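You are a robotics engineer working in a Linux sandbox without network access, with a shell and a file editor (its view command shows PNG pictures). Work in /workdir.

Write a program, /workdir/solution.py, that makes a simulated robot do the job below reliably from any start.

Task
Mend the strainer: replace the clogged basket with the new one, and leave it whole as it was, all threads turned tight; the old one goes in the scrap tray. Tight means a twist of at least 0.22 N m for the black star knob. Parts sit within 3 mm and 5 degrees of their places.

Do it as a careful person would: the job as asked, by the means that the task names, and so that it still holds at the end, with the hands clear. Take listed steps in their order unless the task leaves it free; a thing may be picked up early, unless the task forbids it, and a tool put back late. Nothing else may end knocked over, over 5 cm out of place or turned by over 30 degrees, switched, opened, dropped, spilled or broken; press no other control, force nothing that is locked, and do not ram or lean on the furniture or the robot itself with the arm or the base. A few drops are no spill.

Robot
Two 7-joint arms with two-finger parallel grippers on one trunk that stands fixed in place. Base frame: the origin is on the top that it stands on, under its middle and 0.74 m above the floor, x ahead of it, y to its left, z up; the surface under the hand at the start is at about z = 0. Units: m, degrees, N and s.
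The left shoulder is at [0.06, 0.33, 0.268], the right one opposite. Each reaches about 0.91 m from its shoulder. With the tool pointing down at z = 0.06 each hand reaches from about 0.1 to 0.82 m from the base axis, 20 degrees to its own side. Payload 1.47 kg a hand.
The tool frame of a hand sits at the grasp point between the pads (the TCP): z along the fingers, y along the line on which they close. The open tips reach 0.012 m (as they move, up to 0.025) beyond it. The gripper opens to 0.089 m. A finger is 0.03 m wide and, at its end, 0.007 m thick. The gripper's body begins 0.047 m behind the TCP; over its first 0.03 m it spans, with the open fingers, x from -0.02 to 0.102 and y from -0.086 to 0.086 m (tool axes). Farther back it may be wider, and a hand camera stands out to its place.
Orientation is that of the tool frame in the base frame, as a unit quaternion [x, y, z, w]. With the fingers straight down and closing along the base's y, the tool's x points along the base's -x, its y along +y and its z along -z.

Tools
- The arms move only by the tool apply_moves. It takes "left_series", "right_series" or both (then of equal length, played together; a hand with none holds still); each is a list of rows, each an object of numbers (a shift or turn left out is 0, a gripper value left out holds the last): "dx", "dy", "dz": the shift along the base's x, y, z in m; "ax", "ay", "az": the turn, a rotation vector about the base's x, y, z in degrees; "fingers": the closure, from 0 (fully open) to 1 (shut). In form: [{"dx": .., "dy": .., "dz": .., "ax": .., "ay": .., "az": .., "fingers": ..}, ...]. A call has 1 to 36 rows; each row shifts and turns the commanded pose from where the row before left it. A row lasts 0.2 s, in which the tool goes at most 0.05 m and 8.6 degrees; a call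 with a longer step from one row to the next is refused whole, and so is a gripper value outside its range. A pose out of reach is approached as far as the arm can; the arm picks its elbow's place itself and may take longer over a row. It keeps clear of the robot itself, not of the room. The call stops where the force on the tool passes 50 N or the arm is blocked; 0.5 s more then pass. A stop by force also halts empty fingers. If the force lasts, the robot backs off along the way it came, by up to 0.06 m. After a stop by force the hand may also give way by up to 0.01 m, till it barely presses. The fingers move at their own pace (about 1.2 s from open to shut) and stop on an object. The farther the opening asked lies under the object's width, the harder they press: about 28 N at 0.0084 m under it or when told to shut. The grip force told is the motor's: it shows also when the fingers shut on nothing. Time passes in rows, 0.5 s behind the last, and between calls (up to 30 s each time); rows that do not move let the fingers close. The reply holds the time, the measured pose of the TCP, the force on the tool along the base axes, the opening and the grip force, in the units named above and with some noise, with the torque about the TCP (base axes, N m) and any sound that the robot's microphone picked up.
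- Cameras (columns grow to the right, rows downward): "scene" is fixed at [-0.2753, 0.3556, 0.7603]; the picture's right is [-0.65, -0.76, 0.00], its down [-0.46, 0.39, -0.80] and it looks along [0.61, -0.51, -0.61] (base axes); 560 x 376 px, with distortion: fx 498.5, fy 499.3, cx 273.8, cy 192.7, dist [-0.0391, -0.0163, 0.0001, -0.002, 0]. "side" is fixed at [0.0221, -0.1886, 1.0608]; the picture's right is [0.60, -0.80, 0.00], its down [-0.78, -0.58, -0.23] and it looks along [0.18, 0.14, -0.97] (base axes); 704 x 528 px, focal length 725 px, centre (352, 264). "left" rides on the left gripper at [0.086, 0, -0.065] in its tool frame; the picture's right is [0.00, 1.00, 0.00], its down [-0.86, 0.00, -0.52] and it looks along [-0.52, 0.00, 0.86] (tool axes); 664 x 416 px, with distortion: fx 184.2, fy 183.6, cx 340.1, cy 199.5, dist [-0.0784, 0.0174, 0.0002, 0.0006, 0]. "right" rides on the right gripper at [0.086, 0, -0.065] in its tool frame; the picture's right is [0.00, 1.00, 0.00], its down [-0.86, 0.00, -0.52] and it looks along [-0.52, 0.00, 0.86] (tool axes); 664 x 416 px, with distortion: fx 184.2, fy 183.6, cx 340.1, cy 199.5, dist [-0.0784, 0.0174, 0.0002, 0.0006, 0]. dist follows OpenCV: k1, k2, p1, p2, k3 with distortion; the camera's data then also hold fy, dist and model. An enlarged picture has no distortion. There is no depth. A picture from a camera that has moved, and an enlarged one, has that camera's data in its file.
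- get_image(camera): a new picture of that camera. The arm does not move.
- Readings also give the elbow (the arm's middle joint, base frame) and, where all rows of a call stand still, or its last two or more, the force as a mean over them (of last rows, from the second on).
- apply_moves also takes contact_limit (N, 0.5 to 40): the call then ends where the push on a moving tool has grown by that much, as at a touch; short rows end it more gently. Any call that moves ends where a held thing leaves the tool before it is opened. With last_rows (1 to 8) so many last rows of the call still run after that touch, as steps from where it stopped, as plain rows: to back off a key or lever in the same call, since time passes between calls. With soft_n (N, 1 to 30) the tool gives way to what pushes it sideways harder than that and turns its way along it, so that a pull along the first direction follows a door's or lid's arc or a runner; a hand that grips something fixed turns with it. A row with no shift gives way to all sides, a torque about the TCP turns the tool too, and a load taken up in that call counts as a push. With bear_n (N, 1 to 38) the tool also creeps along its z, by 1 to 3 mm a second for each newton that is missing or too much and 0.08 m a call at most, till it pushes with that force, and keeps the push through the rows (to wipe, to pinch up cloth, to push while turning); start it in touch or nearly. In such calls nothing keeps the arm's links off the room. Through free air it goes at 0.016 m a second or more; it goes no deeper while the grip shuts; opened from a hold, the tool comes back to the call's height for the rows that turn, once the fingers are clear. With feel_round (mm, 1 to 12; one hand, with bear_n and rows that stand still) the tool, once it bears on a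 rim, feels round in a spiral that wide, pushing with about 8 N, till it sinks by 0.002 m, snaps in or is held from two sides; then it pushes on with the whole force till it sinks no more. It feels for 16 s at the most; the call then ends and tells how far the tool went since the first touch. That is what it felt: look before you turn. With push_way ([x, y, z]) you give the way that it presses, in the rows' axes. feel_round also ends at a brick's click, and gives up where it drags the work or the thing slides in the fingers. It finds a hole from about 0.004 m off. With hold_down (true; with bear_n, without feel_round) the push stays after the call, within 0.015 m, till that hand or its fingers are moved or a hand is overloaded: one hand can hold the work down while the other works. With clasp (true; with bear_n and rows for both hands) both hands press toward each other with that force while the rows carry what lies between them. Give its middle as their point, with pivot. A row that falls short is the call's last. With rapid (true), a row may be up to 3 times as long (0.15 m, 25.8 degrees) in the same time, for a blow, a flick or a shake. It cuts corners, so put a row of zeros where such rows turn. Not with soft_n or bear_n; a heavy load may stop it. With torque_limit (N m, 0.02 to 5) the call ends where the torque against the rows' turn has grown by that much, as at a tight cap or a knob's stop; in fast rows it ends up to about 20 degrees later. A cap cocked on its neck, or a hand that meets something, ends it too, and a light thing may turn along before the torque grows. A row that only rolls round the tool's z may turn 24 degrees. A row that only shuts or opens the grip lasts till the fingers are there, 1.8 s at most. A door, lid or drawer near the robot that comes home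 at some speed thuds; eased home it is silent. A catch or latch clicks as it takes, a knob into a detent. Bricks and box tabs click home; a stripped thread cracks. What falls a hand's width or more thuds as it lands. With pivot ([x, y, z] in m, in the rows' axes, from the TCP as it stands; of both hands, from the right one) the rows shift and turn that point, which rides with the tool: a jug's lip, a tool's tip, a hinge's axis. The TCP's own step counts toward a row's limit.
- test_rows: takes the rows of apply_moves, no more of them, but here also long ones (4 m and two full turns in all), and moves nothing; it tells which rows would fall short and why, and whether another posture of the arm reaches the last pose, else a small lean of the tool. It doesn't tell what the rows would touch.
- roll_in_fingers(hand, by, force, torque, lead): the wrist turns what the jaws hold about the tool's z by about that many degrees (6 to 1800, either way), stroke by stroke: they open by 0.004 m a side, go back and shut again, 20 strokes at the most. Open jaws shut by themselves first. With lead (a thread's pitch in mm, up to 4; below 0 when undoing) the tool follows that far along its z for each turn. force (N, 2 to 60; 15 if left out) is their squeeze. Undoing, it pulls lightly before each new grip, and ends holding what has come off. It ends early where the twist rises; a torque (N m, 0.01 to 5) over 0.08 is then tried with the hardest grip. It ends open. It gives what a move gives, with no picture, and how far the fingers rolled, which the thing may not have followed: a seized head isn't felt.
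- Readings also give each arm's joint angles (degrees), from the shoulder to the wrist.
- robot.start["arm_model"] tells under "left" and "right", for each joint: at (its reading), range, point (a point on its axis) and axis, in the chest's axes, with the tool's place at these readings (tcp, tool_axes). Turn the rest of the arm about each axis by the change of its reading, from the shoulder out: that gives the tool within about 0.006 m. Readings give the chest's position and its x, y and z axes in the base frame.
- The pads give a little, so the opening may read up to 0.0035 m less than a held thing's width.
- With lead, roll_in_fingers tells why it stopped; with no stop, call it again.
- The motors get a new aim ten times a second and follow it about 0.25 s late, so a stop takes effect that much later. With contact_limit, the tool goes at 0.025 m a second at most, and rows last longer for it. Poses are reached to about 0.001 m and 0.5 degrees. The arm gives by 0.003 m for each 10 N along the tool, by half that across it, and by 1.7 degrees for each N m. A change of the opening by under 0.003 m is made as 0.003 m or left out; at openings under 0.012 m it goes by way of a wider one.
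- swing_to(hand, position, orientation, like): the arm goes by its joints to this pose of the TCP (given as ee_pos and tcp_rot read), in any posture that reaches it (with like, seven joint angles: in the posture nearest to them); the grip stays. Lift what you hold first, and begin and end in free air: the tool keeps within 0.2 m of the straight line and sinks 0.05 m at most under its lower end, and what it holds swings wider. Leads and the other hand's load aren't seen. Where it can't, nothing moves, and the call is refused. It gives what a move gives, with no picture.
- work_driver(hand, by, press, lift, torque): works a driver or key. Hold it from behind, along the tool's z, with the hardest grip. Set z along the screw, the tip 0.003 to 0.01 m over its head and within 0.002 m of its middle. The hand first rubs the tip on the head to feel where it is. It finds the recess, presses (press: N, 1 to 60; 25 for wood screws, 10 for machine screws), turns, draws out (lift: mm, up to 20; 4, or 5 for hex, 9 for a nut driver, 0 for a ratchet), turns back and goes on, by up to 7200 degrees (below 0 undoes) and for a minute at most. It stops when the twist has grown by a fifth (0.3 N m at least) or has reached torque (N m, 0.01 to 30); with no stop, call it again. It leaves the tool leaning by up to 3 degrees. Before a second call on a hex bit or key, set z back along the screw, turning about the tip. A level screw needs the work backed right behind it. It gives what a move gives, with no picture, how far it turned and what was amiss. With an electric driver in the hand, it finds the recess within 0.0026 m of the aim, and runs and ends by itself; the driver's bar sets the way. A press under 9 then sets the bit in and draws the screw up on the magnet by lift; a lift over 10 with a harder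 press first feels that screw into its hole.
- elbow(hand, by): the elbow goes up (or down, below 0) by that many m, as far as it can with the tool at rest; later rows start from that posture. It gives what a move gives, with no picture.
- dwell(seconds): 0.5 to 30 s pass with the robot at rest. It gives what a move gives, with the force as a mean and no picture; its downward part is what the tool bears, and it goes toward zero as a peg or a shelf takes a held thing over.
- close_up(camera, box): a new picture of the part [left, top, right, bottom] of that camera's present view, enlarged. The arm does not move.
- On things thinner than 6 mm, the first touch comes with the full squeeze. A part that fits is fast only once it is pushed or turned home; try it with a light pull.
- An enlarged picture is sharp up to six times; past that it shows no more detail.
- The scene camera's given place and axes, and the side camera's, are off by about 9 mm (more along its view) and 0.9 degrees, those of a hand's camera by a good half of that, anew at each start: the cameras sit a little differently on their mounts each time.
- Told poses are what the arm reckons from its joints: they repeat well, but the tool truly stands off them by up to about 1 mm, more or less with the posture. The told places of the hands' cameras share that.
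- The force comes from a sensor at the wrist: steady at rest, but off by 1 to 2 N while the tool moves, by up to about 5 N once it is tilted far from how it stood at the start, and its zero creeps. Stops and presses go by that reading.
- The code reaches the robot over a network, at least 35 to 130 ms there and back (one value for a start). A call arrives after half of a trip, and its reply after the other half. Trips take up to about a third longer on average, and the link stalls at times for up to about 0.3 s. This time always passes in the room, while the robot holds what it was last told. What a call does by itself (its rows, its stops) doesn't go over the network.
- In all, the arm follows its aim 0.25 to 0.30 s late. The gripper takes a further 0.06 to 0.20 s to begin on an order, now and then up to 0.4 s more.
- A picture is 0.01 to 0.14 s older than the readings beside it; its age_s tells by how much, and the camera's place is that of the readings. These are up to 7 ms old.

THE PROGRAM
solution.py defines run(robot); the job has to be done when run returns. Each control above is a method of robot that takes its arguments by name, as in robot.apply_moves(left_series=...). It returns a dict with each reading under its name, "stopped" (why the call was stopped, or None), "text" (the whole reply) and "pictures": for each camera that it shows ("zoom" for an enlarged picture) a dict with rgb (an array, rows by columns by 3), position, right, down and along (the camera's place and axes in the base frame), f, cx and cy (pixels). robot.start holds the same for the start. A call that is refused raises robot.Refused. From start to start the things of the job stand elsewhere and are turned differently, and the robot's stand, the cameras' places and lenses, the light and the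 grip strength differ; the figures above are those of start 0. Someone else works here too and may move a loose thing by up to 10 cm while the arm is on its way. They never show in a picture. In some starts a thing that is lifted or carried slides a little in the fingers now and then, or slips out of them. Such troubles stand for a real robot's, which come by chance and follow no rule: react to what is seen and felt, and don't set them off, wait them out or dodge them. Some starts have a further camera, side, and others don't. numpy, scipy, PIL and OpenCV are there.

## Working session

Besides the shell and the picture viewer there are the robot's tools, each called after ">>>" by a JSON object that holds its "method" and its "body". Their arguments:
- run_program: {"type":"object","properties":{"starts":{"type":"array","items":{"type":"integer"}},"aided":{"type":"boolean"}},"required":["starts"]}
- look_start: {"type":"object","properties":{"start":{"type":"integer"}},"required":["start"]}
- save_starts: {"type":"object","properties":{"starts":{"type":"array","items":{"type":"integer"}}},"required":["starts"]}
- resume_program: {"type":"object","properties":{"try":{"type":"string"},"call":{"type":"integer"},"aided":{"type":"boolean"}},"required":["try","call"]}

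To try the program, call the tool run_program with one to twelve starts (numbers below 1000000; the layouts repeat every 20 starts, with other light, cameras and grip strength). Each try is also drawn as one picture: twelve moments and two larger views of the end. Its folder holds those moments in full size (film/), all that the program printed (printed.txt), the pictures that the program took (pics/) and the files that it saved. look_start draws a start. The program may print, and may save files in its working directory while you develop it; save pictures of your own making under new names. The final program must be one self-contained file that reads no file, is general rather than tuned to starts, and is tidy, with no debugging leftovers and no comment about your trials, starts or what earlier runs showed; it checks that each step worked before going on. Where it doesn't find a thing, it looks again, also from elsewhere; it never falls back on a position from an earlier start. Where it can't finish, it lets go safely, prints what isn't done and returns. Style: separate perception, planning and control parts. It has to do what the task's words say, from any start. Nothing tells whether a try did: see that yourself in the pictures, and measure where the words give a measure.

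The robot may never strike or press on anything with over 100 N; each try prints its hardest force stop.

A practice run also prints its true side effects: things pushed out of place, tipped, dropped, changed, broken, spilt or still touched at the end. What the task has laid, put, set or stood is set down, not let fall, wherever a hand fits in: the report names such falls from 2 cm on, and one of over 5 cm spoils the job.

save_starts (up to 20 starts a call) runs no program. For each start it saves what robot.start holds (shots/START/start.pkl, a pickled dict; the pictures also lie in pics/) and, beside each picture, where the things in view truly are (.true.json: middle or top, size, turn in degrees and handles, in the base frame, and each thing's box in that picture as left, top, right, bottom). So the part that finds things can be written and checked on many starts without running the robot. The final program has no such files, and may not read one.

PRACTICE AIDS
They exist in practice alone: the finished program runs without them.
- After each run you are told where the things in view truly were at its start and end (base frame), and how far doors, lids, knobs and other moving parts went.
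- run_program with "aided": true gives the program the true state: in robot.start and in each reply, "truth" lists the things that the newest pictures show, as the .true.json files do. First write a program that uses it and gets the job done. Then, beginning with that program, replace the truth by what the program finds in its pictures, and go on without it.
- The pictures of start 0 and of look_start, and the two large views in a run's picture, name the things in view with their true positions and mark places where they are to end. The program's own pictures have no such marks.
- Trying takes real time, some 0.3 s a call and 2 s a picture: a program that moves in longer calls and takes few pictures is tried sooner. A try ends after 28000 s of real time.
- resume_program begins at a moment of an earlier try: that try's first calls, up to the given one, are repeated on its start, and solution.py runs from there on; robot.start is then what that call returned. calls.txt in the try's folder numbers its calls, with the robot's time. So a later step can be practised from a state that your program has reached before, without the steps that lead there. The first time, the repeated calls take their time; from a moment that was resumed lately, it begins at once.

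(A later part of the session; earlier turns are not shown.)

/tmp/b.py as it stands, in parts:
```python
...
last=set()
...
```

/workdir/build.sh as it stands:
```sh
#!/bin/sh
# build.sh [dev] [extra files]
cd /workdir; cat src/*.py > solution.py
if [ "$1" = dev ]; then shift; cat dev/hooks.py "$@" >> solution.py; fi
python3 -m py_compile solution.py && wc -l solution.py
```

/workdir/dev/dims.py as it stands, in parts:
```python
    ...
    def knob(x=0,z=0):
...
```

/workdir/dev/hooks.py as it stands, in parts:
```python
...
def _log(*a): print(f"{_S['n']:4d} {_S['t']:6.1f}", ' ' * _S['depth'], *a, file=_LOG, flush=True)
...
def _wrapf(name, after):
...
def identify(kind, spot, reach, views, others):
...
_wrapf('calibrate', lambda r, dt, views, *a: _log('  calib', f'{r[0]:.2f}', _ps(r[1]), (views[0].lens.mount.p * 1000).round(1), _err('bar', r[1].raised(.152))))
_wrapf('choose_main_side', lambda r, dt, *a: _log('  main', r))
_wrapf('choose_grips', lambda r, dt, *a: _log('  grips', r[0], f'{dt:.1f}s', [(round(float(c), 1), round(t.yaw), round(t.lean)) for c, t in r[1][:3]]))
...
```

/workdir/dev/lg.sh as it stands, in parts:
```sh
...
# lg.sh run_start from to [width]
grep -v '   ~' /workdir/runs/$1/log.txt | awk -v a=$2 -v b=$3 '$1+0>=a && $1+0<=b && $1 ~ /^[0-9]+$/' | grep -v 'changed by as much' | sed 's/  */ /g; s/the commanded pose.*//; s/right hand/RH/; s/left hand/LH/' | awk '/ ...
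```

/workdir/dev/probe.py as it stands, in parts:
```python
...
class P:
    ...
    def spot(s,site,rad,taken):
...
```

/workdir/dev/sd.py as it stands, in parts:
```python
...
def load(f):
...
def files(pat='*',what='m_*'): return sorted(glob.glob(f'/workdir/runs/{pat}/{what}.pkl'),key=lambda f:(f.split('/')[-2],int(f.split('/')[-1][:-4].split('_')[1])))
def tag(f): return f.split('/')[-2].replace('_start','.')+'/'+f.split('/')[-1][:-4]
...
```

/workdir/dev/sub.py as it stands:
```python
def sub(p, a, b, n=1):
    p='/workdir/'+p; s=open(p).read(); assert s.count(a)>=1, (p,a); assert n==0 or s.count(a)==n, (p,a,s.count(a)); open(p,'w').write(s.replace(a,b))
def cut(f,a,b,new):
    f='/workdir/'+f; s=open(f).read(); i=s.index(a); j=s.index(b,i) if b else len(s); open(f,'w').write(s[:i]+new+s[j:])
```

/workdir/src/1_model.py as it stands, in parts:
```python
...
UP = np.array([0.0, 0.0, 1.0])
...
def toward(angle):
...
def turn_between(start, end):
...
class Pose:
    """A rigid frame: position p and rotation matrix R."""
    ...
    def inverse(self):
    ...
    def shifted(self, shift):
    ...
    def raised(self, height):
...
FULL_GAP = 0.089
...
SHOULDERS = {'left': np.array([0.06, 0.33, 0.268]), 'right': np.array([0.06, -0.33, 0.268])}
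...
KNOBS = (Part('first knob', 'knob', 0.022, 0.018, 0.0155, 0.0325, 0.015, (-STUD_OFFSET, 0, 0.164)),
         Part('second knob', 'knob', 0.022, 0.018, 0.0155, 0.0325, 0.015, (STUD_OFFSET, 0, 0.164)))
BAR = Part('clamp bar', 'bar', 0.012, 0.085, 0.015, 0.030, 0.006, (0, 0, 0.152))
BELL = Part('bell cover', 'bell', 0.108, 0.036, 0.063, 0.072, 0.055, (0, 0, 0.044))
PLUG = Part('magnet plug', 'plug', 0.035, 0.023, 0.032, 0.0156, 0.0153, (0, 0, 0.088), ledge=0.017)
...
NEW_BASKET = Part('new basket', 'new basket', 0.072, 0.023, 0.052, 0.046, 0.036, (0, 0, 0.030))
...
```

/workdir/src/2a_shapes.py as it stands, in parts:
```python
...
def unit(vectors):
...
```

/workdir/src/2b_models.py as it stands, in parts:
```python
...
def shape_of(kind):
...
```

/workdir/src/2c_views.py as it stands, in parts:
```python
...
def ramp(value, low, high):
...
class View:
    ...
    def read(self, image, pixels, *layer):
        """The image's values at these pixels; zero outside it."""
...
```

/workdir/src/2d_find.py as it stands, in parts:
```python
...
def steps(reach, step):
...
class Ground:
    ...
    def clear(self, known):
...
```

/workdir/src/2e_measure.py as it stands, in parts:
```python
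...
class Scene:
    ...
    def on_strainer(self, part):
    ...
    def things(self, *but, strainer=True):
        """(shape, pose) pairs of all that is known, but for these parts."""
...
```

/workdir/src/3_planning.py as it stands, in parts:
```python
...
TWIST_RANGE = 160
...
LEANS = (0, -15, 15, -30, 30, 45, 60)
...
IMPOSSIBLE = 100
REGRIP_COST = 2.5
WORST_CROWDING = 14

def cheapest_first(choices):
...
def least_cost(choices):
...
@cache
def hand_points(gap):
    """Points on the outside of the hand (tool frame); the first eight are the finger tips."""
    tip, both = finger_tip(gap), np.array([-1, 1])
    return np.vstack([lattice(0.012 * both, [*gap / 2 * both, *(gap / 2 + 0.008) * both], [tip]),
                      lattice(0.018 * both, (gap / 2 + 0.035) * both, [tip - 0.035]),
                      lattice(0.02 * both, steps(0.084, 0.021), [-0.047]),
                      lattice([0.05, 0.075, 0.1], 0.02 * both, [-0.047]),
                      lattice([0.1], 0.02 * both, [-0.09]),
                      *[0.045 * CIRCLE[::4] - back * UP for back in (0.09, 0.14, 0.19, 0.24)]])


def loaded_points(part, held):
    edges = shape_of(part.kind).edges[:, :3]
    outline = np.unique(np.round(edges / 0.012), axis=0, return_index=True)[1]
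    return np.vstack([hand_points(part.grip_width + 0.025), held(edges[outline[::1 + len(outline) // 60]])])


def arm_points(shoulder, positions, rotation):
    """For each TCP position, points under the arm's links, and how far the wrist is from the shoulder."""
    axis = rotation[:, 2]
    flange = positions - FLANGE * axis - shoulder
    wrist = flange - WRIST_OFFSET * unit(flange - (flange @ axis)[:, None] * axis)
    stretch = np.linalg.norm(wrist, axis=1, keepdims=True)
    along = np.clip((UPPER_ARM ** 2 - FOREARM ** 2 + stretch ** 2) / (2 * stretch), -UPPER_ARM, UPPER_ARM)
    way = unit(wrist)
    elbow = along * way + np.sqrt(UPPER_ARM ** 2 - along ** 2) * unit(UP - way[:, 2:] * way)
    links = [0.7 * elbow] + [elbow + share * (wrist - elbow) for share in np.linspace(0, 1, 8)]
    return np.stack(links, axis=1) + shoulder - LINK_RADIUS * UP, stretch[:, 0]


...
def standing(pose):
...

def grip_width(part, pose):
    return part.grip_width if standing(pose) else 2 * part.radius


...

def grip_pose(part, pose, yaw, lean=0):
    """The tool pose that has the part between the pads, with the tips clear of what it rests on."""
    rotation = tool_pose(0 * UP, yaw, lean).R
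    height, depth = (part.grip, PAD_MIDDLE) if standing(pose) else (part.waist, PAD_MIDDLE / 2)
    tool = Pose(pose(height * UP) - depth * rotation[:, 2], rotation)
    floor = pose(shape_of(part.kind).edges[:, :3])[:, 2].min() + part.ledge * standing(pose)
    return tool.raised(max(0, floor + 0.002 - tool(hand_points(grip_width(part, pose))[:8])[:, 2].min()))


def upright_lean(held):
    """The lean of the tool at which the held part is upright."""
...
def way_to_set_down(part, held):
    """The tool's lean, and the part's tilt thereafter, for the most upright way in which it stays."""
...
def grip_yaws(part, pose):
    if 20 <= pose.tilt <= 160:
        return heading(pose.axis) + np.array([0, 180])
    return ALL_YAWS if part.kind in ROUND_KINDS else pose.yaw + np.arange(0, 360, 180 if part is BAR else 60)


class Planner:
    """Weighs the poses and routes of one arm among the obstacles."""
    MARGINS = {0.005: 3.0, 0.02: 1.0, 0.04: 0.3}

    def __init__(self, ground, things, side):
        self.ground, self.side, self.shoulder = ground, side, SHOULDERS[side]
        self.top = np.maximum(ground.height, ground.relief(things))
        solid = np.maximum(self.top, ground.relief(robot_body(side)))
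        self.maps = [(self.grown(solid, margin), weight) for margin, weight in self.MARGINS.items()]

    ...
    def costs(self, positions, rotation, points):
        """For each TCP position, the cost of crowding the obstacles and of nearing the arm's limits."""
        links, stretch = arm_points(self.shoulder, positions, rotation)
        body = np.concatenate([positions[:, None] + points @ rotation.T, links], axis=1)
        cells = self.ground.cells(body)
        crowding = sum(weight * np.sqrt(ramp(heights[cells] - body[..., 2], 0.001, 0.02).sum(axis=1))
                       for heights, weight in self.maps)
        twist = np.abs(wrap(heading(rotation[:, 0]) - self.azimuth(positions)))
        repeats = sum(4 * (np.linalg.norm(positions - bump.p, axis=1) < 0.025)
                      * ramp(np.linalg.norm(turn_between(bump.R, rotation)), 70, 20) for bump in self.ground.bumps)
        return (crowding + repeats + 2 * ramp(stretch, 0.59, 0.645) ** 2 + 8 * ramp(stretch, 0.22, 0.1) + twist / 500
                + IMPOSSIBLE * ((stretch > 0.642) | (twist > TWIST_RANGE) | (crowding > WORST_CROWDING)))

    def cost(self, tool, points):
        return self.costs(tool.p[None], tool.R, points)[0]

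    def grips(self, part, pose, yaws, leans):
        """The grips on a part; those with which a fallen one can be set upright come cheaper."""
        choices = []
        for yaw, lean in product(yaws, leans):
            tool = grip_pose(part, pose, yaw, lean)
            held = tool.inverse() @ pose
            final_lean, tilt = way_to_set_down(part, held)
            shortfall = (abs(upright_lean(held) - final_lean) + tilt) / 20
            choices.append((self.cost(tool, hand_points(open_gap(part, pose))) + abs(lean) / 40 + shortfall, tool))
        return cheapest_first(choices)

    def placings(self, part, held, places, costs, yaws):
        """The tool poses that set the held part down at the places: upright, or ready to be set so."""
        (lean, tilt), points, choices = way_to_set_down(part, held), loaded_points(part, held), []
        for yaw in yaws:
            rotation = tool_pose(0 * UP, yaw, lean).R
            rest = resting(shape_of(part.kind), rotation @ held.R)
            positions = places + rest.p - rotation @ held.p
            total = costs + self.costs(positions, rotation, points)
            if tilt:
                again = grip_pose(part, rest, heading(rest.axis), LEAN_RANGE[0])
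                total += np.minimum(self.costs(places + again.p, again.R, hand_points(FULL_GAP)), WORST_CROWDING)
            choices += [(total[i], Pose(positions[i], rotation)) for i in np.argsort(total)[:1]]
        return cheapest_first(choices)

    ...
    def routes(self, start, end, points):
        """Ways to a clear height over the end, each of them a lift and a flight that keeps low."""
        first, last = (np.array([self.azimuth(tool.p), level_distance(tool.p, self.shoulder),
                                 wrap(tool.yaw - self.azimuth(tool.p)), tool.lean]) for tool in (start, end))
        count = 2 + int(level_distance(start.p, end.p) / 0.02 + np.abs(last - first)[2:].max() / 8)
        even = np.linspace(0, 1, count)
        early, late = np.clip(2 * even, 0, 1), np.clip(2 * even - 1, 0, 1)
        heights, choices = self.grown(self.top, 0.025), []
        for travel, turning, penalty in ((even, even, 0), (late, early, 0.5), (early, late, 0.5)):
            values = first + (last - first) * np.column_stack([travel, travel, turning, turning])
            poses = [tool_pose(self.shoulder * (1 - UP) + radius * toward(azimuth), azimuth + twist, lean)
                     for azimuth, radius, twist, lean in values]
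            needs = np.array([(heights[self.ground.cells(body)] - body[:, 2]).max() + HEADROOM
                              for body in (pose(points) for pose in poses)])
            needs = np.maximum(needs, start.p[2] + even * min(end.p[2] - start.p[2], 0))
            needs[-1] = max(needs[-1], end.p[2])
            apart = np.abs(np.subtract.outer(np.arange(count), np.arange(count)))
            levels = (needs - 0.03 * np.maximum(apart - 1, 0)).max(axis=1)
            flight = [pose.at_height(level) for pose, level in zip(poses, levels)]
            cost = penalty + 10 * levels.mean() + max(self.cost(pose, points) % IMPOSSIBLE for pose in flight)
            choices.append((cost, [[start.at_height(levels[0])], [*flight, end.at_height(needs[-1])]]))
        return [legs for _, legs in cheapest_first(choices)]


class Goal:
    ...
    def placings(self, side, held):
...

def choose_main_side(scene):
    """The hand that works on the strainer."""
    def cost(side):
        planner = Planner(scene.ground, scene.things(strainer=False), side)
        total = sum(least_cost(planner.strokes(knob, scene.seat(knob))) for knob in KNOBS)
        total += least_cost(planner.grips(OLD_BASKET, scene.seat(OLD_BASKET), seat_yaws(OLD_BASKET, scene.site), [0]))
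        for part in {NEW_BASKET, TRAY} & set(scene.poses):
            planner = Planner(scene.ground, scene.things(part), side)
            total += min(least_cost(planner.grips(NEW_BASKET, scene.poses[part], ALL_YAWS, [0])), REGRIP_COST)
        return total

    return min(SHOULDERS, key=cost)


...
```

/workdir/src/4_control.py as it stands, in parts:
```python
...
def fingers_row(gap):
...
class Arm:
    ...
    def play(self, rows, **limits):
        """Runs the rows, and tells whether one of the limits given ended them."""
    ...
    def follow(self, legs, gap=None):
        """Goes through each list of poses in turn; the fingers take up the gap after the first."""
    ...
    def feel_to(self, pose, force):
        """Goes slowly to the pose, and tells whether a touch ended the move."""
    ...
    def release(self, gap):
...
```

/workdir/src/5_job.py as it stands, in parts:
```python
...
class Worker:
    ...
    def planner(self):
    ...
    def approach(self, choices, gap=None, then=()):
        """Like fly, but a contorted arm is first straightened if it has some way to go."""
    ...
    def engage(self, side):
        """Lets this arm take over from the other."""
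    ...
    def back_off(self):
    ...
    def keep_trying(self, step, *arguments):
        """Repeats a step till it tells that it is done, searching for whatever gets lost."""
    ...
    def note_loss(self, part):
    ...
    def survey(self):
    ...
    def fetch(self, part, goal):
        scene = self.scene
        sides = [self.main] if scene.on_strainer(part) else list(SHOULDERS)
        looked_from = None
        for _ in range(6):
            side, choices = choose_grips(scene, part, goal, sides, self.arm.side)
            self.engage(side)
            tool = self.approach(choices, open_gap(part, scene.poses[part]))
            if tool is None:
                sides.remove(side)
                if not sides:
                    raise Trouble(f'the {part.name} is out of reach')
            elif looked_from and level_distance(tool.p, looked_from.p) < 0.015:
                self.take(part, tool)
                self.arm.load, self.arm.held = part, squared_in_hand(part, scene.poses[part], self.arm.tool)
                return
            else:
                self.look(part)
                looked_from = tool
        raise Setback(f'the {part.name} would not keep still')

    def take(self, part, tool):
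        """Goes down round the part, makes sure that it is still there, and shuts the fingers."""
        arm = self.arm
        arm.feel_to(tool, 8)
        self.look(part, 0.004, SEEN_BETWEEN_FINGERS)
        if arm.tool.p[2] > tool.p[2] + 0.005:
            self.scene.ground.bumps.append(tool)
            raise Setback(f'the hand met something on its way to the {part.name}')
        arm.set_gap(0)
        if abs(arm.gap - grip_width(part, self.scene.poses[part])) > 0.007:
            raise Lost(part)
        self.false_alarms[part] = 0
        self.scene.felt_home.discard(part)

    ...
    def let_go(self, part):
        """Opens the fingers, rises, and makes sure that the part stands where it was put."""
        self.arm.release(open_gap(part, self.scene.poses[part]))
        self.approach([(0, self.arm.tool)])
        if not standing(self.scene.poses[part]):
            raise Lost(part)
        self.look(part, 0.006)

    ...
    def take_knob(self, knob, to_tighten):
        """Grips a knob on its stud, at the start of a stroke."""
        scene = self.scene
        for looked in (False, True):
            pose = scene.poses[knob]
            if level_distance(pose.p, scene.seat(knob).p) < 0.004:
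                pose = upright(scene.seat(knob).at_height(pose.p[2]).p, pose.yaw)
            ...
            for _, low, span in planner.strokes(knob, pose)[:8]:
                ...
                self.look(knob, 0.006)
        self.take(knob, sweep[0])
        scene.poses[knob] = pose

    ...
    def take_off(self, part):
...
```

```bash
cd /workdir; cat > /tmp/e.py <<'E'
exec(open('/workdir/dev/sub.py').read())
P='src/3_planning.py'; J='src/5_job.py'
sub(P,'REGRIP_COST = 2.5\n','REGRIP_COST, DRAG_COST = 2.5, 2.0\nDRAG_LIFT = 0.003\n')
cut(P,'def loaded_points(','def arm_points(','''@cache
def outline_points(kind):
    edges = shape_of(kind).edges[:, :3]
    outline = np.unique(np.round(edges / 0.012), axis=0, return_index=True)[1]
    return edges[outline[::1 + len(outline) // 60]]


def loaded_points(part, held):
    return np.vstack([hand_points(opening_for(part.grip_width)), held(outline_points(part.kind))])


''')
cut(P,'def grip_width(','def grip_pose(','''def lying(pose):
    return 20 <= pose.tilt <= 160


def grip_width(part, pose):
    return part.grip_width if standing(pose) else 2 * part.radius


def opening_for(width):
    return min(round(width + 0.025, 3), FULL_GAP)


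def open_gap(part, pose):
    return opening_for(grip_width(part, pose))


''')
sub(P,'    if 20 <= pose.tilt <= 160:\n        return heading','    if lying(pose):\n        return heading')
sub(P,'''class Planner:
''','''def grip_options(part, pose, yaws, leans):
    """The grips on a part; those with which a fallen one can be set upright come cheaper."""
    for yaw, lean in product(yaws, leans):
        tool = grip_pose(part, pose, yaw, lean)
        held = tool.inverse() @ pose
        final_lean, tilt = way_to_set_down(part, held)
        yield abs(lean) / 40 + (abs(upright_lean(held) - final_lean) + tilt) / 20, tool


def spare_holds(part, pose):
    """Other ways to pinch a lying part, towards its ends or end to end: (tool pose, width)."""
    yaws, points = grip_yaws(part, pose), pose(shape_of(part.kind).edges[:, :3])
    tools = [grip_pose(part, pose, yaw).shifted(offset * toward(yaw)) for yaw in yaws for offset in steps(0.072, 0.018)]
    for tool in tools + [grip_pose(part, pose, yaw + 90, lean) for yaw in yaws for lean in LEANS]:
        x, y, _ = tool.inverse()(points).T
        middle, whole = y[np.abs(x) < 0.008], y[np.abs(x) < 0.018]
        if len(middle) and np.ptp(whole) < min(np.ptp(middle) + 0.003, FULL_GAP - 0.012):
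            yield tool.shifted(tool.R[:, 1] * (whole.max() + whole.min()) / 2), np.ptp(whole)


class Planner:
''')
cut(P,'        repeats = sum(','    def cost(self','''        forearm = links[:, -1] - links[:, 1]
        hinge = unit(np.cross(UP, links[:, -1] - self.shoulder))
        bend = np.degrees(np.arctan2(np.sum(np.cross(forearm, rotation[:, 2]) * hinge, axis=1), forearm @ rotation[:, 2]))
        strain = 2 * ramp(stretch, 0.59, 0.645) ** 2 + 8 * ramp(stretch, 0.22, 0.1) + 4 * ramp(bend, 35, 10) + twist / 500
        repeats = sum((np.linalg.norm(positions - bump.p, axis=1) < 0.025) * kinship(bump.R, rotation)
                      for bump in self.ground.bumps)
        return (crowding + strain + repeats
                + IMPOSSIBLE * ((stretch > 0.642) | (twist > TWIST_RANGE) | (crowding > WORST_CROWDING)))

''')
sub(P,'''@cache
def hand_points(''','''def kinship(one, other):
    """The cost of turning the hand as it was turned at a bump, or only of closing along the same line."""
    return 2 * ramp(np.linalg.norm(turn_between(one, other)), 70, 20) + 3 * ramp(abs(one[:, 1] @ other[:, 1]), 0.7, 0.95)


@cache
def hand_points(''')
cut(P,'    def grips(self','    def placings(self, part','''    def grips(self, part, pose, yaws, leans):
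        hand = hand_points(open_gap(part, pose))
        return cheapest_first((cost + self.cost(tool, hand), tool) for cost, tool in grip_options(part, pose, yaws, leans))

    def drags(self, part, pose):
        """Ways to draw a part to where it can be gripped, with the cost of that: (cost, tool pose, width, shift)."""
        shifts = np.array([length * toward(angle) for length in (0.03, 0.06, 0.1) for angle in range(0, 360, 30)])
        grips = np.min([cost + self.costs(tool.p + shifts, tool.R, hand_points(open_gap(part, pose)))
                        for cost, tool in grip_options(part, pose, grip_yaws(part, pose), LEANS)], axis=0)
        choices = []
        for tool, width in spare_holds(part, pose):
            hand = hand_points(opening_for(width))
            moving = np.vstack([hand, (tool.inverse() @ pose)(outline_points(part.kind))])
            way = sum(self.costs(tool.p + DRAG_LIFT * UP + shifts * k / 3, tool.R, moving) for k in (1, 2, 3)) / 6
            total = self.cost(tool, hand) + abs(tool.lean) / 40 + way + 5 * np.linalg.norm(shifts, axis=1) + grips
            choices.append((total.min(), tool, width, shifts[total.argmin()]))
        return cheapest_first(choices)

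''')
sub(P,'''np.column_stack([travel, travel, turning, turning])
''','''np.column_stack([travel, travel, turning, turning])
            values[:, 3] *= 1 - ramp(abs(last[2] - first[2]), 45, 100) * ramp(np.abs(turning - 0.5), 0.5, 0.2)
''')
sub(P,'''        """Ways to a clear height over the end, each of them a lift and a flight that keeps low."""
''','''        """Ways to a clear height over the end, each of them a lift and a flight that keeps low.

        A leaning hand comes upright for a long twist.
        """
''')
sub(P,'''def choose_main_side(''','''def choose_drags(scene, part, busy_side):
    """The ways to draw a part clear that beat gripping it where it is: (cost, side, tool pose, width, shift)."""
    pose = scene.poses[part]
    if scene.on_strainer(part) or not (lying(pose) or part is BAR):
        return []
    planners = [Planner(scene.ground, scene.things(part), side) for side in SHOULDERS]
    at_once = min(least_cost(planner.grips(part, pose, grip_yaws(part, pose), LEANS)) for planner in planners)
    return cheapest_first((cost + (planner.side != busy_side), planner.side, *drag) for planner in planners
                          for cost, *drag in planner.drags(part, pose) if cost + DRAG_COST < at_once)


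def choose_main_side(''')
sub(J,'''        looked_from = None
        for _ in range(6):
''','''        looked_from = None
        self.draw_clear(part)
        for _ in range(6):
''')
sub(J,'''                self.take(part, tool)
                self.arm.load,''','''                self.take(part, tool, grip_width(part, scene.poses[part]))
                self.arm.load,''')
sub(J,'''    def take(self, part, tool):
''','''    def draw_clear(self, part):
        """If a part is hemmed in, pinches it wherever the fingers fit and draws it a little way over the table."""
        for _, side, tool, width, shift in choose_drags(self.scene, part, self.arm.side)[:4]:
            self.engage(side)
            arm = self.arm
            if self.approach([(0, tool)], opening_for(width), [tool.shifted(shift)]):
                self.take(part, tool, width)
                arm.follow([[tool.raised(DRAG_LIFT)]])
                arm.feel_to(arm.tool.shifted(shift), 8)
                arm.feel_to(arm.tool.raised(-DRAG_LIFT), 5)
                arm.release(opening_for(width))
                self.scene.poses[part] = self.scene.poses[part].shifted((arm.tool.p - tool.p) * (1 - UP))
                return

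    def take(self, part, tool, width):
''')
sub(J,'abs(arm.gap - grip_width(part, self.scene.poses[part])) > 0.007','abs(arm.gap - width) > 0.007')
sub(J,'self.take(knob, sweep[0])','self.take(knob, sweep[0], knob.grip_width)')
sub(J,'self.arm.release(open_gap(part, self.scene.poses[part]))','self.arm.release(opening_for(self.arm.gap + 0.002))')
H='dev/hooks.py'
sub(H,"_wrapf('choose_main_side'","_wrapf('choose_drags', lambda r, dt, *a: r and _log('  drags', f'{dt:.1f}s', [(round(float(c), 1), s, round(t.yaw), round(t.lean), round(float(w), 3), d[:2].round(2).tolist()) for c, s, t, w, d in r[:2]]))\n_wrapf('choose_main_side'")
E
python3 /tmp/e.py; ./build.sh dev; cat > /tmp/d.py <<'E'
exec(open('/workdir/dev/sd.py').read())
for f in files('021_start306','m_*_id')+files('017*','m_*_id'):
    d,sc,part,V,T=load(f)
    s,pose=identify(part.kind,d['pose'][0],d['reach'],V,sc.things(part))
    if s<.45: continue
    sc.poses[part]=pose; sc.ground.clear(sc.things()); t=time.time()
    r=choose_drags(sc,part,'right')
    at=[least_cost(Planner(sc.ground,sc.things(part),s).grips(part,pose,grip_yaws(part,pose),LEANS)) for s in SHOULDERS]
    print(tag(f),part.kind,round(pose.tilt),np.round(at,1),round(time.time()-t,1),[(round(float(c), 1), s, round(t.yaw), round(t.lean), round(float(w), 3), d[:2].round(2).tolist()) for c, s, t, w, d in r[:3]])
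    if lying(pose) or part is BAR: print('   ',[(round(float(c), 1), round(t.yaw), round(t.lean), round(float(w), 3), d[:2].round(2).tolist()) for c, t, w, d in Planner(sc.ground,sc.things(part),'right').drags(part,pose)[:3]],sorted({round(float(w),3) for t,w in spare_holds(part,pose)}))
E
OMP_NUM_THREADS=1 timeout 500 python3 /tmp/d.py
```

```text
2105 solution.py
021.306/m_297_id old basket 90 [11.1 11. ] 0.1 [(7.0, 'right', 129, 0, 0.072, [0.06, 0.0]), (7.1, 'right', -51, 0, 0.072, [0.06, 0.0]), (8.0, 'left', -51, 0, 0.072, [0.06, 0.0])]
    [(7.0, 129, 0, 0.072, [0.06, 0.0]), (7.1, -51, 0, 0.072, [0.06, 0.0]), (8.3, 129, 15, 0.072, [0.06, 0.0])] [0.046, 0.072]
017.200/m_522_id plug 0 [4.1 1.8] 0.1 []
017.202/m_273_id bell 90 [21.8 21.2] 0.1 [(13.7, 'right', 105, 0, 0.072, [-0.05, 0.09]), (14.0, 'right', -75, 0, 0.072, [-0.05, 0.09]), (14.6, 'left', -75, 0, 0.072, [-0.05, 0.09])]
    [(13.7, 105, 0, 0.072, [-0.05, 0.09]), (14.0, -75, 0, 0.072, [-0.05, 0.09]), (17.0, 105, 0, 0.072, [-0.05, 0.09])] [0.026, 0.072]
017.202/m_380_id plug 0 [1.8 7.4] 0.1 []
017.202/m_542_id bell 90 [100.    0.8] 0.1 []
    [(1.1, -60, 0, 0.026, [-0.02, -0.03]), (1.1, -60, 0, 0.072, [-0.02, -0.03]), (1.1, -60, 0, 0.072, [-0.02, -0.03])] [0.026, 0.072]
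017.202/m_888_id bar 0 [0.1 0.1] 0.1 []
    [(0.3, 89, 0, 0.03, [-0.01, 0.03]), (0.3, 89, 0, 0.03, [-0.01, 0.03]), (0.3, 89, 0, 0.03, [-0.01, 0.03])] [0.03]
017.204/m_385_id bar 0 [0.4 0.1] 0.1 []
    [(0.5, -3, 0, 0.03, [0.03, 0.01]), (0.5, -3, 0, 0.03, [0.03, 0.0]), (0.5, -3, 0, 0.03, [0.03, -0.02])] [0.03]
017.206/m_492_id plug 0 [0.8 0.9] 0.1 []
017.206/m_522_id plug 0 [ 2.  10.9] 0.1 []
```

>>> {"method": "run_program", "body": {"starts": [306,401,403,408,410,412,414,415,416,418,406,400], "aided": true}}

```text
start 306: the program ran to its end; ended at 995 s after 662 calls; force stops 0; side effects: none; picture: runs/022_start306/film.png
truly, at the start (base frame, m): new basket middle [0.31, 0.041, 0.036], turned -107.0 degrees; bell cover middle [0.148, 0.007, 0.098], turned -45.0 degrees; yellow clamp bar middle [0.148, 0.007, 0.158], turned -45.0 degrees; black star knob middle [0.103, 0.052, 0.175], turned -45.0 degrees; black star knob middle [0.194, -0.038, 0.175], turned -45.0 degrees; scrap tray top [0.366, -0.137, 0.004], turned 115.0 degrees; scrap tray middle [0.366, -0.137, 0.02], turned 115.0 degrees; leaflet middle [0.347, 0.332, 0.133], turned -47.0 degrees
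truly, at the end (base frame, m): new basket middle [0.149, 0.008, 0.066], turned -106.0 degrees; bell cover middle [0.148, 0.007, 0.098], turned -45.0 degrees; yellow clamp bar middle [0.149, 0.008, 0.158], turned -45.0 degrees; black star knob middle [0.103, 0.052, 0.175], turned 115.0 degrees; black star knob middle [0.194, -0.038, 0.175], turned 171.0 degrees; clogged basket middle [0.364, -0.138, 0.04], turned -45.0 degrees; scrap tray top [0.366, -0.137, 0.004], turned 115.0 degrees; scrap tray middle [0.366, -0.137, 0.02], turned 115.0 degrees
The strainer is mended, and the clogged basket is in the scrap tray.

start 401: the program ran to its end; ended at 930 s after 575 calls; force stops 0; side effects: none; picture: runs/022_start401/film.png
truly, at the start (base frame, m): new basket middle [0.151, -0.197, 0.036], turned 54.0 degrees; bell cover middle [0.26, -0.15, 0.098], turned -90.0 degrees; yellow clamp bar middle [0.26, -0.15, 0.158], turned -90.0 degrees; black star knob middle [0.26, -0.086, 0.175], turned -90.0 degrees; black star knob middle [0.26, -0.214, 0.175], turned -90.0 degrees; scrap tray top [0.28, -0.49, 0.004], turned -90.0 degrees; leaflet middle [0.513, -0.054, 0.133], turned -92.0 degrees; scrap tray middle [0.28, -0.49, 0.02], turned -90.0 degrees
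truly, at the end (base frame, m): new basket middle [0.26, -0.149, 0.066], turned -21.0 degrees; bell cover middle [0.26, -0.15, 0.098], turned -90.0 degrees; yellow clamp bar middle [0.26, -0.149, 0.158], turned -90.0 degrees; black star knob middle [0.26, -0.086, 0.175], turned 119.0 degrees; black star knob middle [0.26, -0.214, 0.175], turned 108.0 degrees; clogged basket middle [0.29, -0.506, 0.04], turned -90.0 degrees; scrap tray top [0.28, -0.49, 0.004], turned -90.0 degrees
The strainer is mended, and the clogged basket is in the scrap tray.

start 403: the program ran to its end; ended at 1003 s after 634 calls; force stops 0; side effects: none; picture: runs/022_start403/film.png
truly, at the start (base frame, m): new basket middle [0.199, -0.241, 0.036], turned -33.0 degrees; bell cover middle [0.26, -0.05, 0.098], turned -90.0 degrees; yellow clamp bar middle [0.26, -0.05, 0.158], turned -90.0 degrees; black star knob middle [0.26, 0.014, 0.175], turned -90.0 degrees; black star knob middle [0.26, -0.114, 0.175], turned -90.0 degrees; scrap tray top [0.28, -0.39, 0.004], turned -90.0 degrees; leaflet middle [0.502, -0.025, 0.133], turned -79.0 degrees; scrap tray middle [0.28, -0.39, 0.02], turned -90.0 degrees
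truly, at the end (base frame, m): new basket middle [0.26, -0.05, 0.066], turned -1.0 degrees; bell cover middle [0.26, -0.05, 0.098], turned -29.0 degrees; yellow clamp bar middle [0.26, -0.05, 0.158], turned -89.0 degrees; black star knob middle [0.26, 0.014, 0.175], turned 122.0 degrees; black star knob middle [0.26, -0.114, 0.175], turned 111.0 degrees; clogged basket middle [0.279, -0.39, 0.04], turned 136.0 degrees; scrap tray top [0.28, -0.39, 0.004], turned -90.0 degrees; scrap tray middle [0.28, -0.39, 0.02], turned -90.0 degrees
The strainer is mended, and the clogged basket is in the scrap tray.

start 408: the program ran to its end; ended at 870 s after 561 calls; force stops 0; side effects: none; picture: runs/022_start408/film.png
truly, at the start (base frame, m): new basket middle [0.314, -0.295, 0.036], turned 113.0 degrees; bell cover middle [0.31, -0.1, 0.098], turned -90.0 degrees; yellow clamp bar middle [0.31, -0.1, 0.158], turned -90.0 degrees; black star knob middle [0.31, -0.036, 0.175], turned -90.0 degrees; black star knob middle [0.31, -0.164, 0.175], turned -90.0 degrees; scrap tray top [0.33, -0.44, 0.004], turned -90.0 degrees; leaflet middle [0.572, -0.043, 0.133], turned -101.0 degrees; scrap tray middle [0.33, -0.44, 0.02], turned -90.0 degrees
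truly, at the end (base frame, m): new basket middle [0.311, -0.099, 0.066], turned 113.0 degrees; bell cover middle [0.31, -0.099, 0.098], turned -90.0 degrees; yellow clamp bar middle [0.31, -0.1, 0.158], turned -90.0 degrees; black star knob middle [0.31, -0.036, 0.175], turned 123.0 degrees; black star knob middle [0.31, -0.164, 0.175], turned 125.0 degrees; clogged basket middle [0.33, -0.44, 0.04], turned -90.0 degrees; scrap tray top [0.33, -0.44, 0.004], turned -90.0 degrees; scrap tray middle [0.33, -0.44, 0.02], turned -90.0 degrees
The strainer is mended, and the clogged basket is in the scrap tray.

start 410: the program ran to its end; ended at 877 s after 556 calls; force stops 0; side effects: none; picture: runs/022_start410/film.png
truly, at the start (base frame, m): new basket middle [0.483, -0.104, 0.036], turned 118.0 degrees; bell cover middle [0.5, 0.01, 0.098], turned 0.0 degrees; yellow clamp bar middle [0.5, 0.01, 0.158], turned 0.0 degrees; black star knob middle [0.436, 0.01, 0.175], turned 0.0 degrees; black star knob middle [0.564, 0.01, 0.175], turned 0.0 degrees; scrap tray top [0.701, 0.071, 0.004], turned -139.0 degrees; leaflet middle [0.551, 0.354, 0.133], turned -2.0 degrees; red-plugged valve body middle [0.26, -0.176, 0.027], turned 13.0 degrees
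truly, at the end (base frame, m): new basket middle [0.5, 0.009, 0.066], turned 119.0 degrees; bell cover middle [0.499, 0.01, 0.098], turned 0.0 degrees; yellow clamp bar middle [0.5, 0.009, 0.158], turned 0.0 degrees; black star knob middle [0.436, 0.01, 0.175], turned -148.0 degrees; black star knob middle [0.564, 0.01, 0.175], turned -146.0 degrees; clogged basket middle [0.693, 0.079, 0.04], turned 0.0 degrees; scrap tray top [0.701, 0.071, 0.004], turned -139.0 degrees; leaflet middle [0.551, 0.354, 0.133], turned -2.0 degrees
The strainer is mended, and the clogged basket is in the scrap tray.

start 412: the program ran to its end; ended at 1019 s after 658 calls; force stops 0; side effects: none; picture: runs/022_start412/film.png
truly, at the start (base frame, m): new basket middle [0.605, 0.138, 0.036], turned -148.0 degrees; bell cover middle [0.5, 0.01, 0.098], turned 0.0 degrees; yellow clamp bar middle [0.5, 0.01, 0.158], turned 0.0 degrees; black star knob middle [0.436, 0.01, 0.175], turned 0.0 degrees; black star knob middle [0.564, 0.01, 0.175], turned 0.0 degrees; scrap tray top [0.758, 0.05, 0.004], turned 97.0 degrees; red-plugged valve body middle [0.26, -0.176, 0.027], turned 13.0 degrees; leaflet middle [0.589, 0.307, 0.133], turned -2.0 degrees
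truly, at the end (base frame, m): new basket middle [0.501, 0.011, 0.066], turned -151.0 degrees; bell cover middle [0.5, 0.01, 0.098], turned 0.0 degrees; yellow clamp bar middle [0.501, 0.01, 0.158], turned -1.0 degrees; black star knob middle [0.436, 0.01, 0.175], turned -87.0 degrees; black star knob middle [0.564, 0.01, 0.175], turned -140.0 degrees; clogged basket middle [0.757, 0.049, 0.04], turned -59.0 degrees; scrap tray top [0.758, 0.05, 0.004], turned 97.0 degrees; red-plugged valve body middle [0.26, -0.176, 0.027], turned 13.0 degrees
The strainer is mended, and the clogged basket is in the scrap tray.

start 414: the program ran to its end; ended at 998 s after 627 calls; force stops 0; side effects: none; picture: runs/022_start414/film.png
truly, at the start (base frame, m): new basket middle [0.298, -0.209, 0.036], turned 161.0 degrees; bell cover middle [0.26, -0.05, 0.098], turned -90.0 degrees; yellow clamp bar middle [0.26, -0.05, 0.158], turned -90.0 degrees; black star knob middle [0.26, 0.014, 0.175], turned -90.0 degrees; black star knob middle [0.26, -0.114, 0.175], turned -90.0 degrees; scrap tray top [0.28, -0.39, 0.004], turned -90.0 degrees; leaflet middle [0.559, -0.091, 0.133], turned -107.0 degrees; scrap tray middle [0.28, -0.39, 0.02], turned -90.0 degrees
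truly, at the end (base frame, m): new basket middle [0.26, -0.05, 0.066], turned 160.0 degrees; bell cover middle [0.261, -0.051, 0.098], turned 90.0 degrees; yellow clamp bar middle [0.261, -0.051, 0.158], turned -90.0 degrees; black star knob middle [0.26, 0.014, 0.175], turned 177.0 degrees; black star knob middle [0.26, -0.114, 0.175], turned 123.0 degrees; clogged basket middle [0.278, -0.39, 0.04], turned -30.0 degrees; scrap tray top [0.28, -0.39, 0.004], turned -90.0 degrees
The strainer is mended, and the clogged basket is in the scrap tray.

start 415: the program ran to its end; ended at 886 s after 556 calls; force stops 0; side effects: none; picture: runs/022_start415/film.png
truly, at the start (base frame, m): new basket middle [0.399, -0.278, 0.036], turned -68.0 degrees; bell cover middle [0.26, -0.05, 0.098], turned -90.0 degrees; yellow clamp bar middle [0.26, -0.05, 0.158], turned -90.0 degrees; black star knob middle [0.26, 0.014, 0.175], turned -90.0 degrees; black star knob middle [0.26, -0.114, 0.175], turned -90.0 degrees; scrap tray top [0.28, -0.39, 0.004], turned -90.0 degrees; leaflet middle [0.505, 0.064, 0.133], turned -73.0 degrees; scrap tray middle [0.28, -0.39, 0.02], turned -90.0 degrees
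truly, at the end (base frame, m): new basket middle [0.261, -0.049, 0.066], turned -8.0 degrees; bell cover middle [0.26, -0.05, 0.098], turned -90.0 degrees; yellow clamp bar middle [0.26, -0.051, 0.158], turned -90.0 degrees; black star knob middle [0.26, 0.014, 0.175], turned 126.0 degrees; black star knob middle [0.26, -0.114, 0.175], turned -118.0 degrees; clogged basket middle [0.299, -0.421, 0.04], turned -150.0 degrees; scrap tray top [0.28, -0.39, 0.004], turned -90.0 degrees; scrap tray middle [0.28, -0.39, 0.02], turned -90.0 degrees
The strainer is mended, and the clogged basket is in the scrap tray.

start 416: the program ran to its end; ended at 898 s after 556 calls; force stops 0; side effects: none; picture: runs/022_start416/film.png
truly, at the start (base frame, m): new basket middle [0.354, -0.307, 0.036], turned -128.0 degrees; bell cover middle [0.31, -0.1, 0.098], turned -90.0 degrees; yellow clamp bar middle [0.31, -0.1, 0.158], turned -90.0 degrees; black star knob middle [0.31, -0.036, 0.175], turned -90.0 degrees; black star knob middle [0.31, -0.164, 0.175], turned -90.0 degrees; scrap tray top [0.33, -0.44, 0.004], turned -90.0 degrees; leaflet middle [0.545, 0.016, 0.133], turned -102.0 degrees; scrap tray middle [0.33, -0.44, 0.02], turned -90.0 degrees
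truly, at the end (base frame, m): new basket middle [0.31, -0.099, 0.066], turned -127.0 degrees; bell cover middle [0.31, -0.099, 0.098], turned -90.0 degrees; yellow clamp bar middle [0.31, -0.099, 0.158], turned -90.0 degrees; black star knob middle [0.31, -0.036, 0.175], turned 125.0 degrees; black star knob middle [0.31, -0.164, 0.175], turned 131.0 degrees; clogged basket middle [0.331, -0.44, 0.04], turned -90.0 degrees; scrap tray top [0.33, -0.44, 0.004], turned -90.0 degrees; scrap tray middle [0.33, -0.44, 0.02], turned -90.0 degrees
The strainer is mended, and the clogged basket is in the scrap tray.

start 418: the program ran to its end; ended at 871 s after 562 calls; force stops 0; side effects: none; picture: runs/022_start418/film.png
truly, at the start (base frame, m): new basket middle [0.41, -0.129, 0.036], turned 117.0 degrees; bell cover middle [0.26, -0.05, 0.098], turned -90.0 degrees; yellow clamp bar middle [0.26, -0.05, 0.158], turned -90.0 degrees; black star knob middle [0.26, 0.014, 0.175], turned -90.0 degrees; black star knob middle [0.26, -0.114, 0.175], turned -90.0 degrees; scrap tray top [0.283, -0.31, 0.004], turned -20.0 degrees; leaflet middle [0.612, 0.065, 0.133], turned -82.0 degrees
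truly, at the end (base frame, m): new basket middle [0.259, -0.05, 0.066], turned 132.0 degrees; bell cover middle [0.26, -0.05, 0.098], turned 45.0 degrees; yellow clamp bar middle [0.259, -0.05, 0.158], turned -90.0 degrees; black star knob middle [0.26, 0.014, 0.175], turned -178.0 degrees; black star knob middle [0.26, -0.114, 0.175], turned 117.0 degrees; clogged basket middle [0.28, -0.309, 0.04], turned -75.0 degrees; scrap tray top [0.283, -0.31, 0.004], turned -20.0 degrees
The strainer is mended, and the clogged basket is in the scrap tray.

start 406: the program ran to its end; ended at 1021 s after 654 calls; force stops 0; side effects: none; picture: runs/022_start406/film.png
truly, at the start (base frame, m): new basket middle [0.31, 0.041, 0.036], turned -107.0 degrees; bell cover middle [0.148, 0.007, 0.098], turned -45.0 degrees; yellow clamp bar middle [0.148, 0.007, 0.158], turned -45.0 degrees; black star knob middle [0.103, 0.052, 0.175], turned -45.0 degrees; black star knob middle [0.194, -0.038, 0.175], turned -45.0 degrees; scrap tray top [0.366, -0.137, 0.004], turned 115.0 degrees; scrap tray middle [0.366, -0.137, 0.02], turned 115.0 degrees; leaflet middle [0.347, 0.332, 0.133], turned -47.0 degrees
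truly, at the end (base frame, m): new basket middle [0.149, 0.008, 0.066], turned -105.0 degrees; bell cover middle [0.148, 0.007, 0.098], turned -45.0 degrees; yellow clamp bar middle [0.149, 0.007, 0.158], turned -44.0 degrees; black star knob middle [0.103, 0.052, 0.175], turned 47.0 degrees; black star knob middle [0.194, -0.038, 0.175], turned 151.0 degrees; clogged basket middle [0.366, -0.136, 0.04], turned -45.0 degrees; scrap tray top [0.366, -0.137, 0.004], turned 116.0 degrees; scrap tray middle [0.366, -0.137, 0.02], turned 116.0 degrees
The strainer is mended, and the clogged basket is in the scrap tray.

start 400: the program ran to its end; ended at 975 s after 622 calls; force stops 0; side effects: none; picture: runs/022_start400/film.png
truly, at the start (base frame, m): new basket middle [0.293, 0.031, 0.036], turned 72.0 degrees; bell cover middle [0.148, 0.007, 0.098], turned -45.0 degrees; yellow clamp bar middle [0.148, 0.007, 0.158], turned -45.0 degrees; black star knob middle [0.103, 0.052, 0.175], turned -45.0 degrees; black star knob middle [0.194, -0.038, 0.175], turned -45.0 degrees; scrap tray top [0.403, -0.219, 0.004], turned -45.0 degrees; leaflet middle [0.417, 0.198, 0.133], turned -63.0 degrees; scrap tray middle [0.403, -0.219, 0.02], turned -45.0 degrees
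truly, at the end (base frame, m): new basket middle [0.149, 0.007, 0.066], turned -107.0 degrees; bell cover middle [0.148, 0.008, 0.098], turned -45.0 degrees; yellow clamp bar middle [0.149, 0.007, 0.158], turned 135.0 degrees; black star knob middle [0.103, 0.052, 0.175], turned 49.0 degrees; black star knob middle [0.194, -0.038, 0.175], turned -72.0 degrees; clogged basket middle [0.403, -0.22, 0.04], turned -45.0 degrees; scrap tray top [0.403, -0.219, 0.004], turned -45.0 degrees; scrap tray middle [0.403, -0.219, 0.02], turned -45.0 degrees
The strainer is mended, and the clogged basket is in the scrap tray.
```

```bash
cd /workdir; grep '!!\|drags\|identify\|seated' runs/022_*/log.txt | sed 's/runs\/022_start//; s/\/log.txt//; s/  */ /g' | cut -c1-140; python3 -m pyflakes solution.py 2>&1 | head; awk 'length>120' src/*.py | wc -l
```

```text
306: 337 509.7 !! Lost the magnet plug was not where it should be
306: 357 534.6 identify plug 2s 0.92 [ 0.1442 0.1651 -0.0002] yaw 0 tilt 0 err [-0.8 0.1 -0.7] ttilt 0
306: 402 594.9 !! Lost the bell cover was not where it should be
306: 420 614.6 identify bell 2s 0.69 [ 0.546 0.0952 -0.0003] yaw 1 tilt 0 err [-1. 0.2 -0.3] ttilt 0
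403: 400 611.6 !! Lost the bell cover was not where it should be
403: 415 630.7 identify bell 2s 0.76 [ 0.4679 -0.2947 -0.0001] yaw -1 tilt 0 err [-0.1 -0.7 -0.1] ttilt 0
406: 306 480.8 !! Lost the clogged basket was not where it should be
406: 316 493.6 seated old basket 0.44 [0.1491 0.0063 0.0299] yaw 134 tilt 0 err [ 1.1 -0.7 -0.1] ttilt 0
412: 367 569.7 !! Lost the new basket was not where it should be
412: 381 586.7 seated new basket 0.43 [0.5006 0.0106 0.0301] yaw -1 tilt 0 err [-0.4 -0.4 0.1] ttilt 0
412: 439 667.4 !! Lost the clamp bar was not where it should be
412: 458 689.8 identify bar 4s 0.87 [ 0.4826 -0.2364 0.0003] yaw 174 tilt 0 err [-0.4 -0.4 0.3] ttilt 0
python3.13: No module named pyflakes
14
```

```bash
cd /workdir; cat > dev/dropper.py <<'E'
# dev: takes the strainer apart, then lets parts fall to try the recovery
class _Stand(TableGoal):
    def reached(self): return standing(self.scene.poses[self.part]) and not self.scene.on_strainer(self.part)
_T0 = _time.time()
def _run(robot):
    w = Worker(robot); rng = np.random.default_rng(int(robot.start['left_ee_pos'][0] * 1e5) + int(robot.start['pictures']['left']['rgb'].sum()))
    w.survey()
    parts = [*KNOBS, BAR, BELL, PLUG]
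    for p in parts: w.take_off(p)
    order = [PLUG, KNOBS[0], BELL, NEW_BASKET, BAR, KNOBS[1], PLUG, BELL, NEW_BASKET, KNOBS[0], NEW_BASKET]; gone = set()
    k = int(rng.integers(11))
    for p in order[k:] + order[:k]:
        if p in gone or _S['t'] > 1700 or _time.time() - _T0 > 2400: continue
        g = _Stand(w.scene, p, [w.main])
        def drop():
            if not w.arm.load: w.fetch(p, g)
            _S['want'] = None
            a = w.arm; goal = w.scene.site.p; start = a.tool
            share = rng.uniform(.1, .8); spot = start.p + share * (goal - start.p)
            lift, flight = w.planner().routes(start, Pose([spot[0], spot[1], start.p[2] + rng.uniform(.06, .15)], start.R), loaded_points(p, a.held))[0]
            a.follow([lift, flight]); d = unit((goal - start.p) * (1 - UP)) * .02
            a.load = None; a.play([dict(fingers_row(a.gap + .012), dz=.005, dx=d[0] / 4, dy=d[1] / 4)] + [dict(dz=.005, dx=d[0] / 2, dy=d[1] / 2)] * 2); a.load = p
            _log('DROP', p.name, a.tool.p); w.note_loss(p); w.back_off(); return True
        try:
            w.keep_trying(drop); t0 = _S['t']; w.keep_trying(w.advance, p, g); _log('RECOVERED', p.name, round(_S['t'] - t0))
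        except Trouble as e:
            _log('GAVE UP', p.name, e); gone.add(p); w.missing.clear()
            if w.arm.load: w.arm.release(.089)
E
./build.sh dev dev/dropper.py
```

```text
2133 solution.py
```

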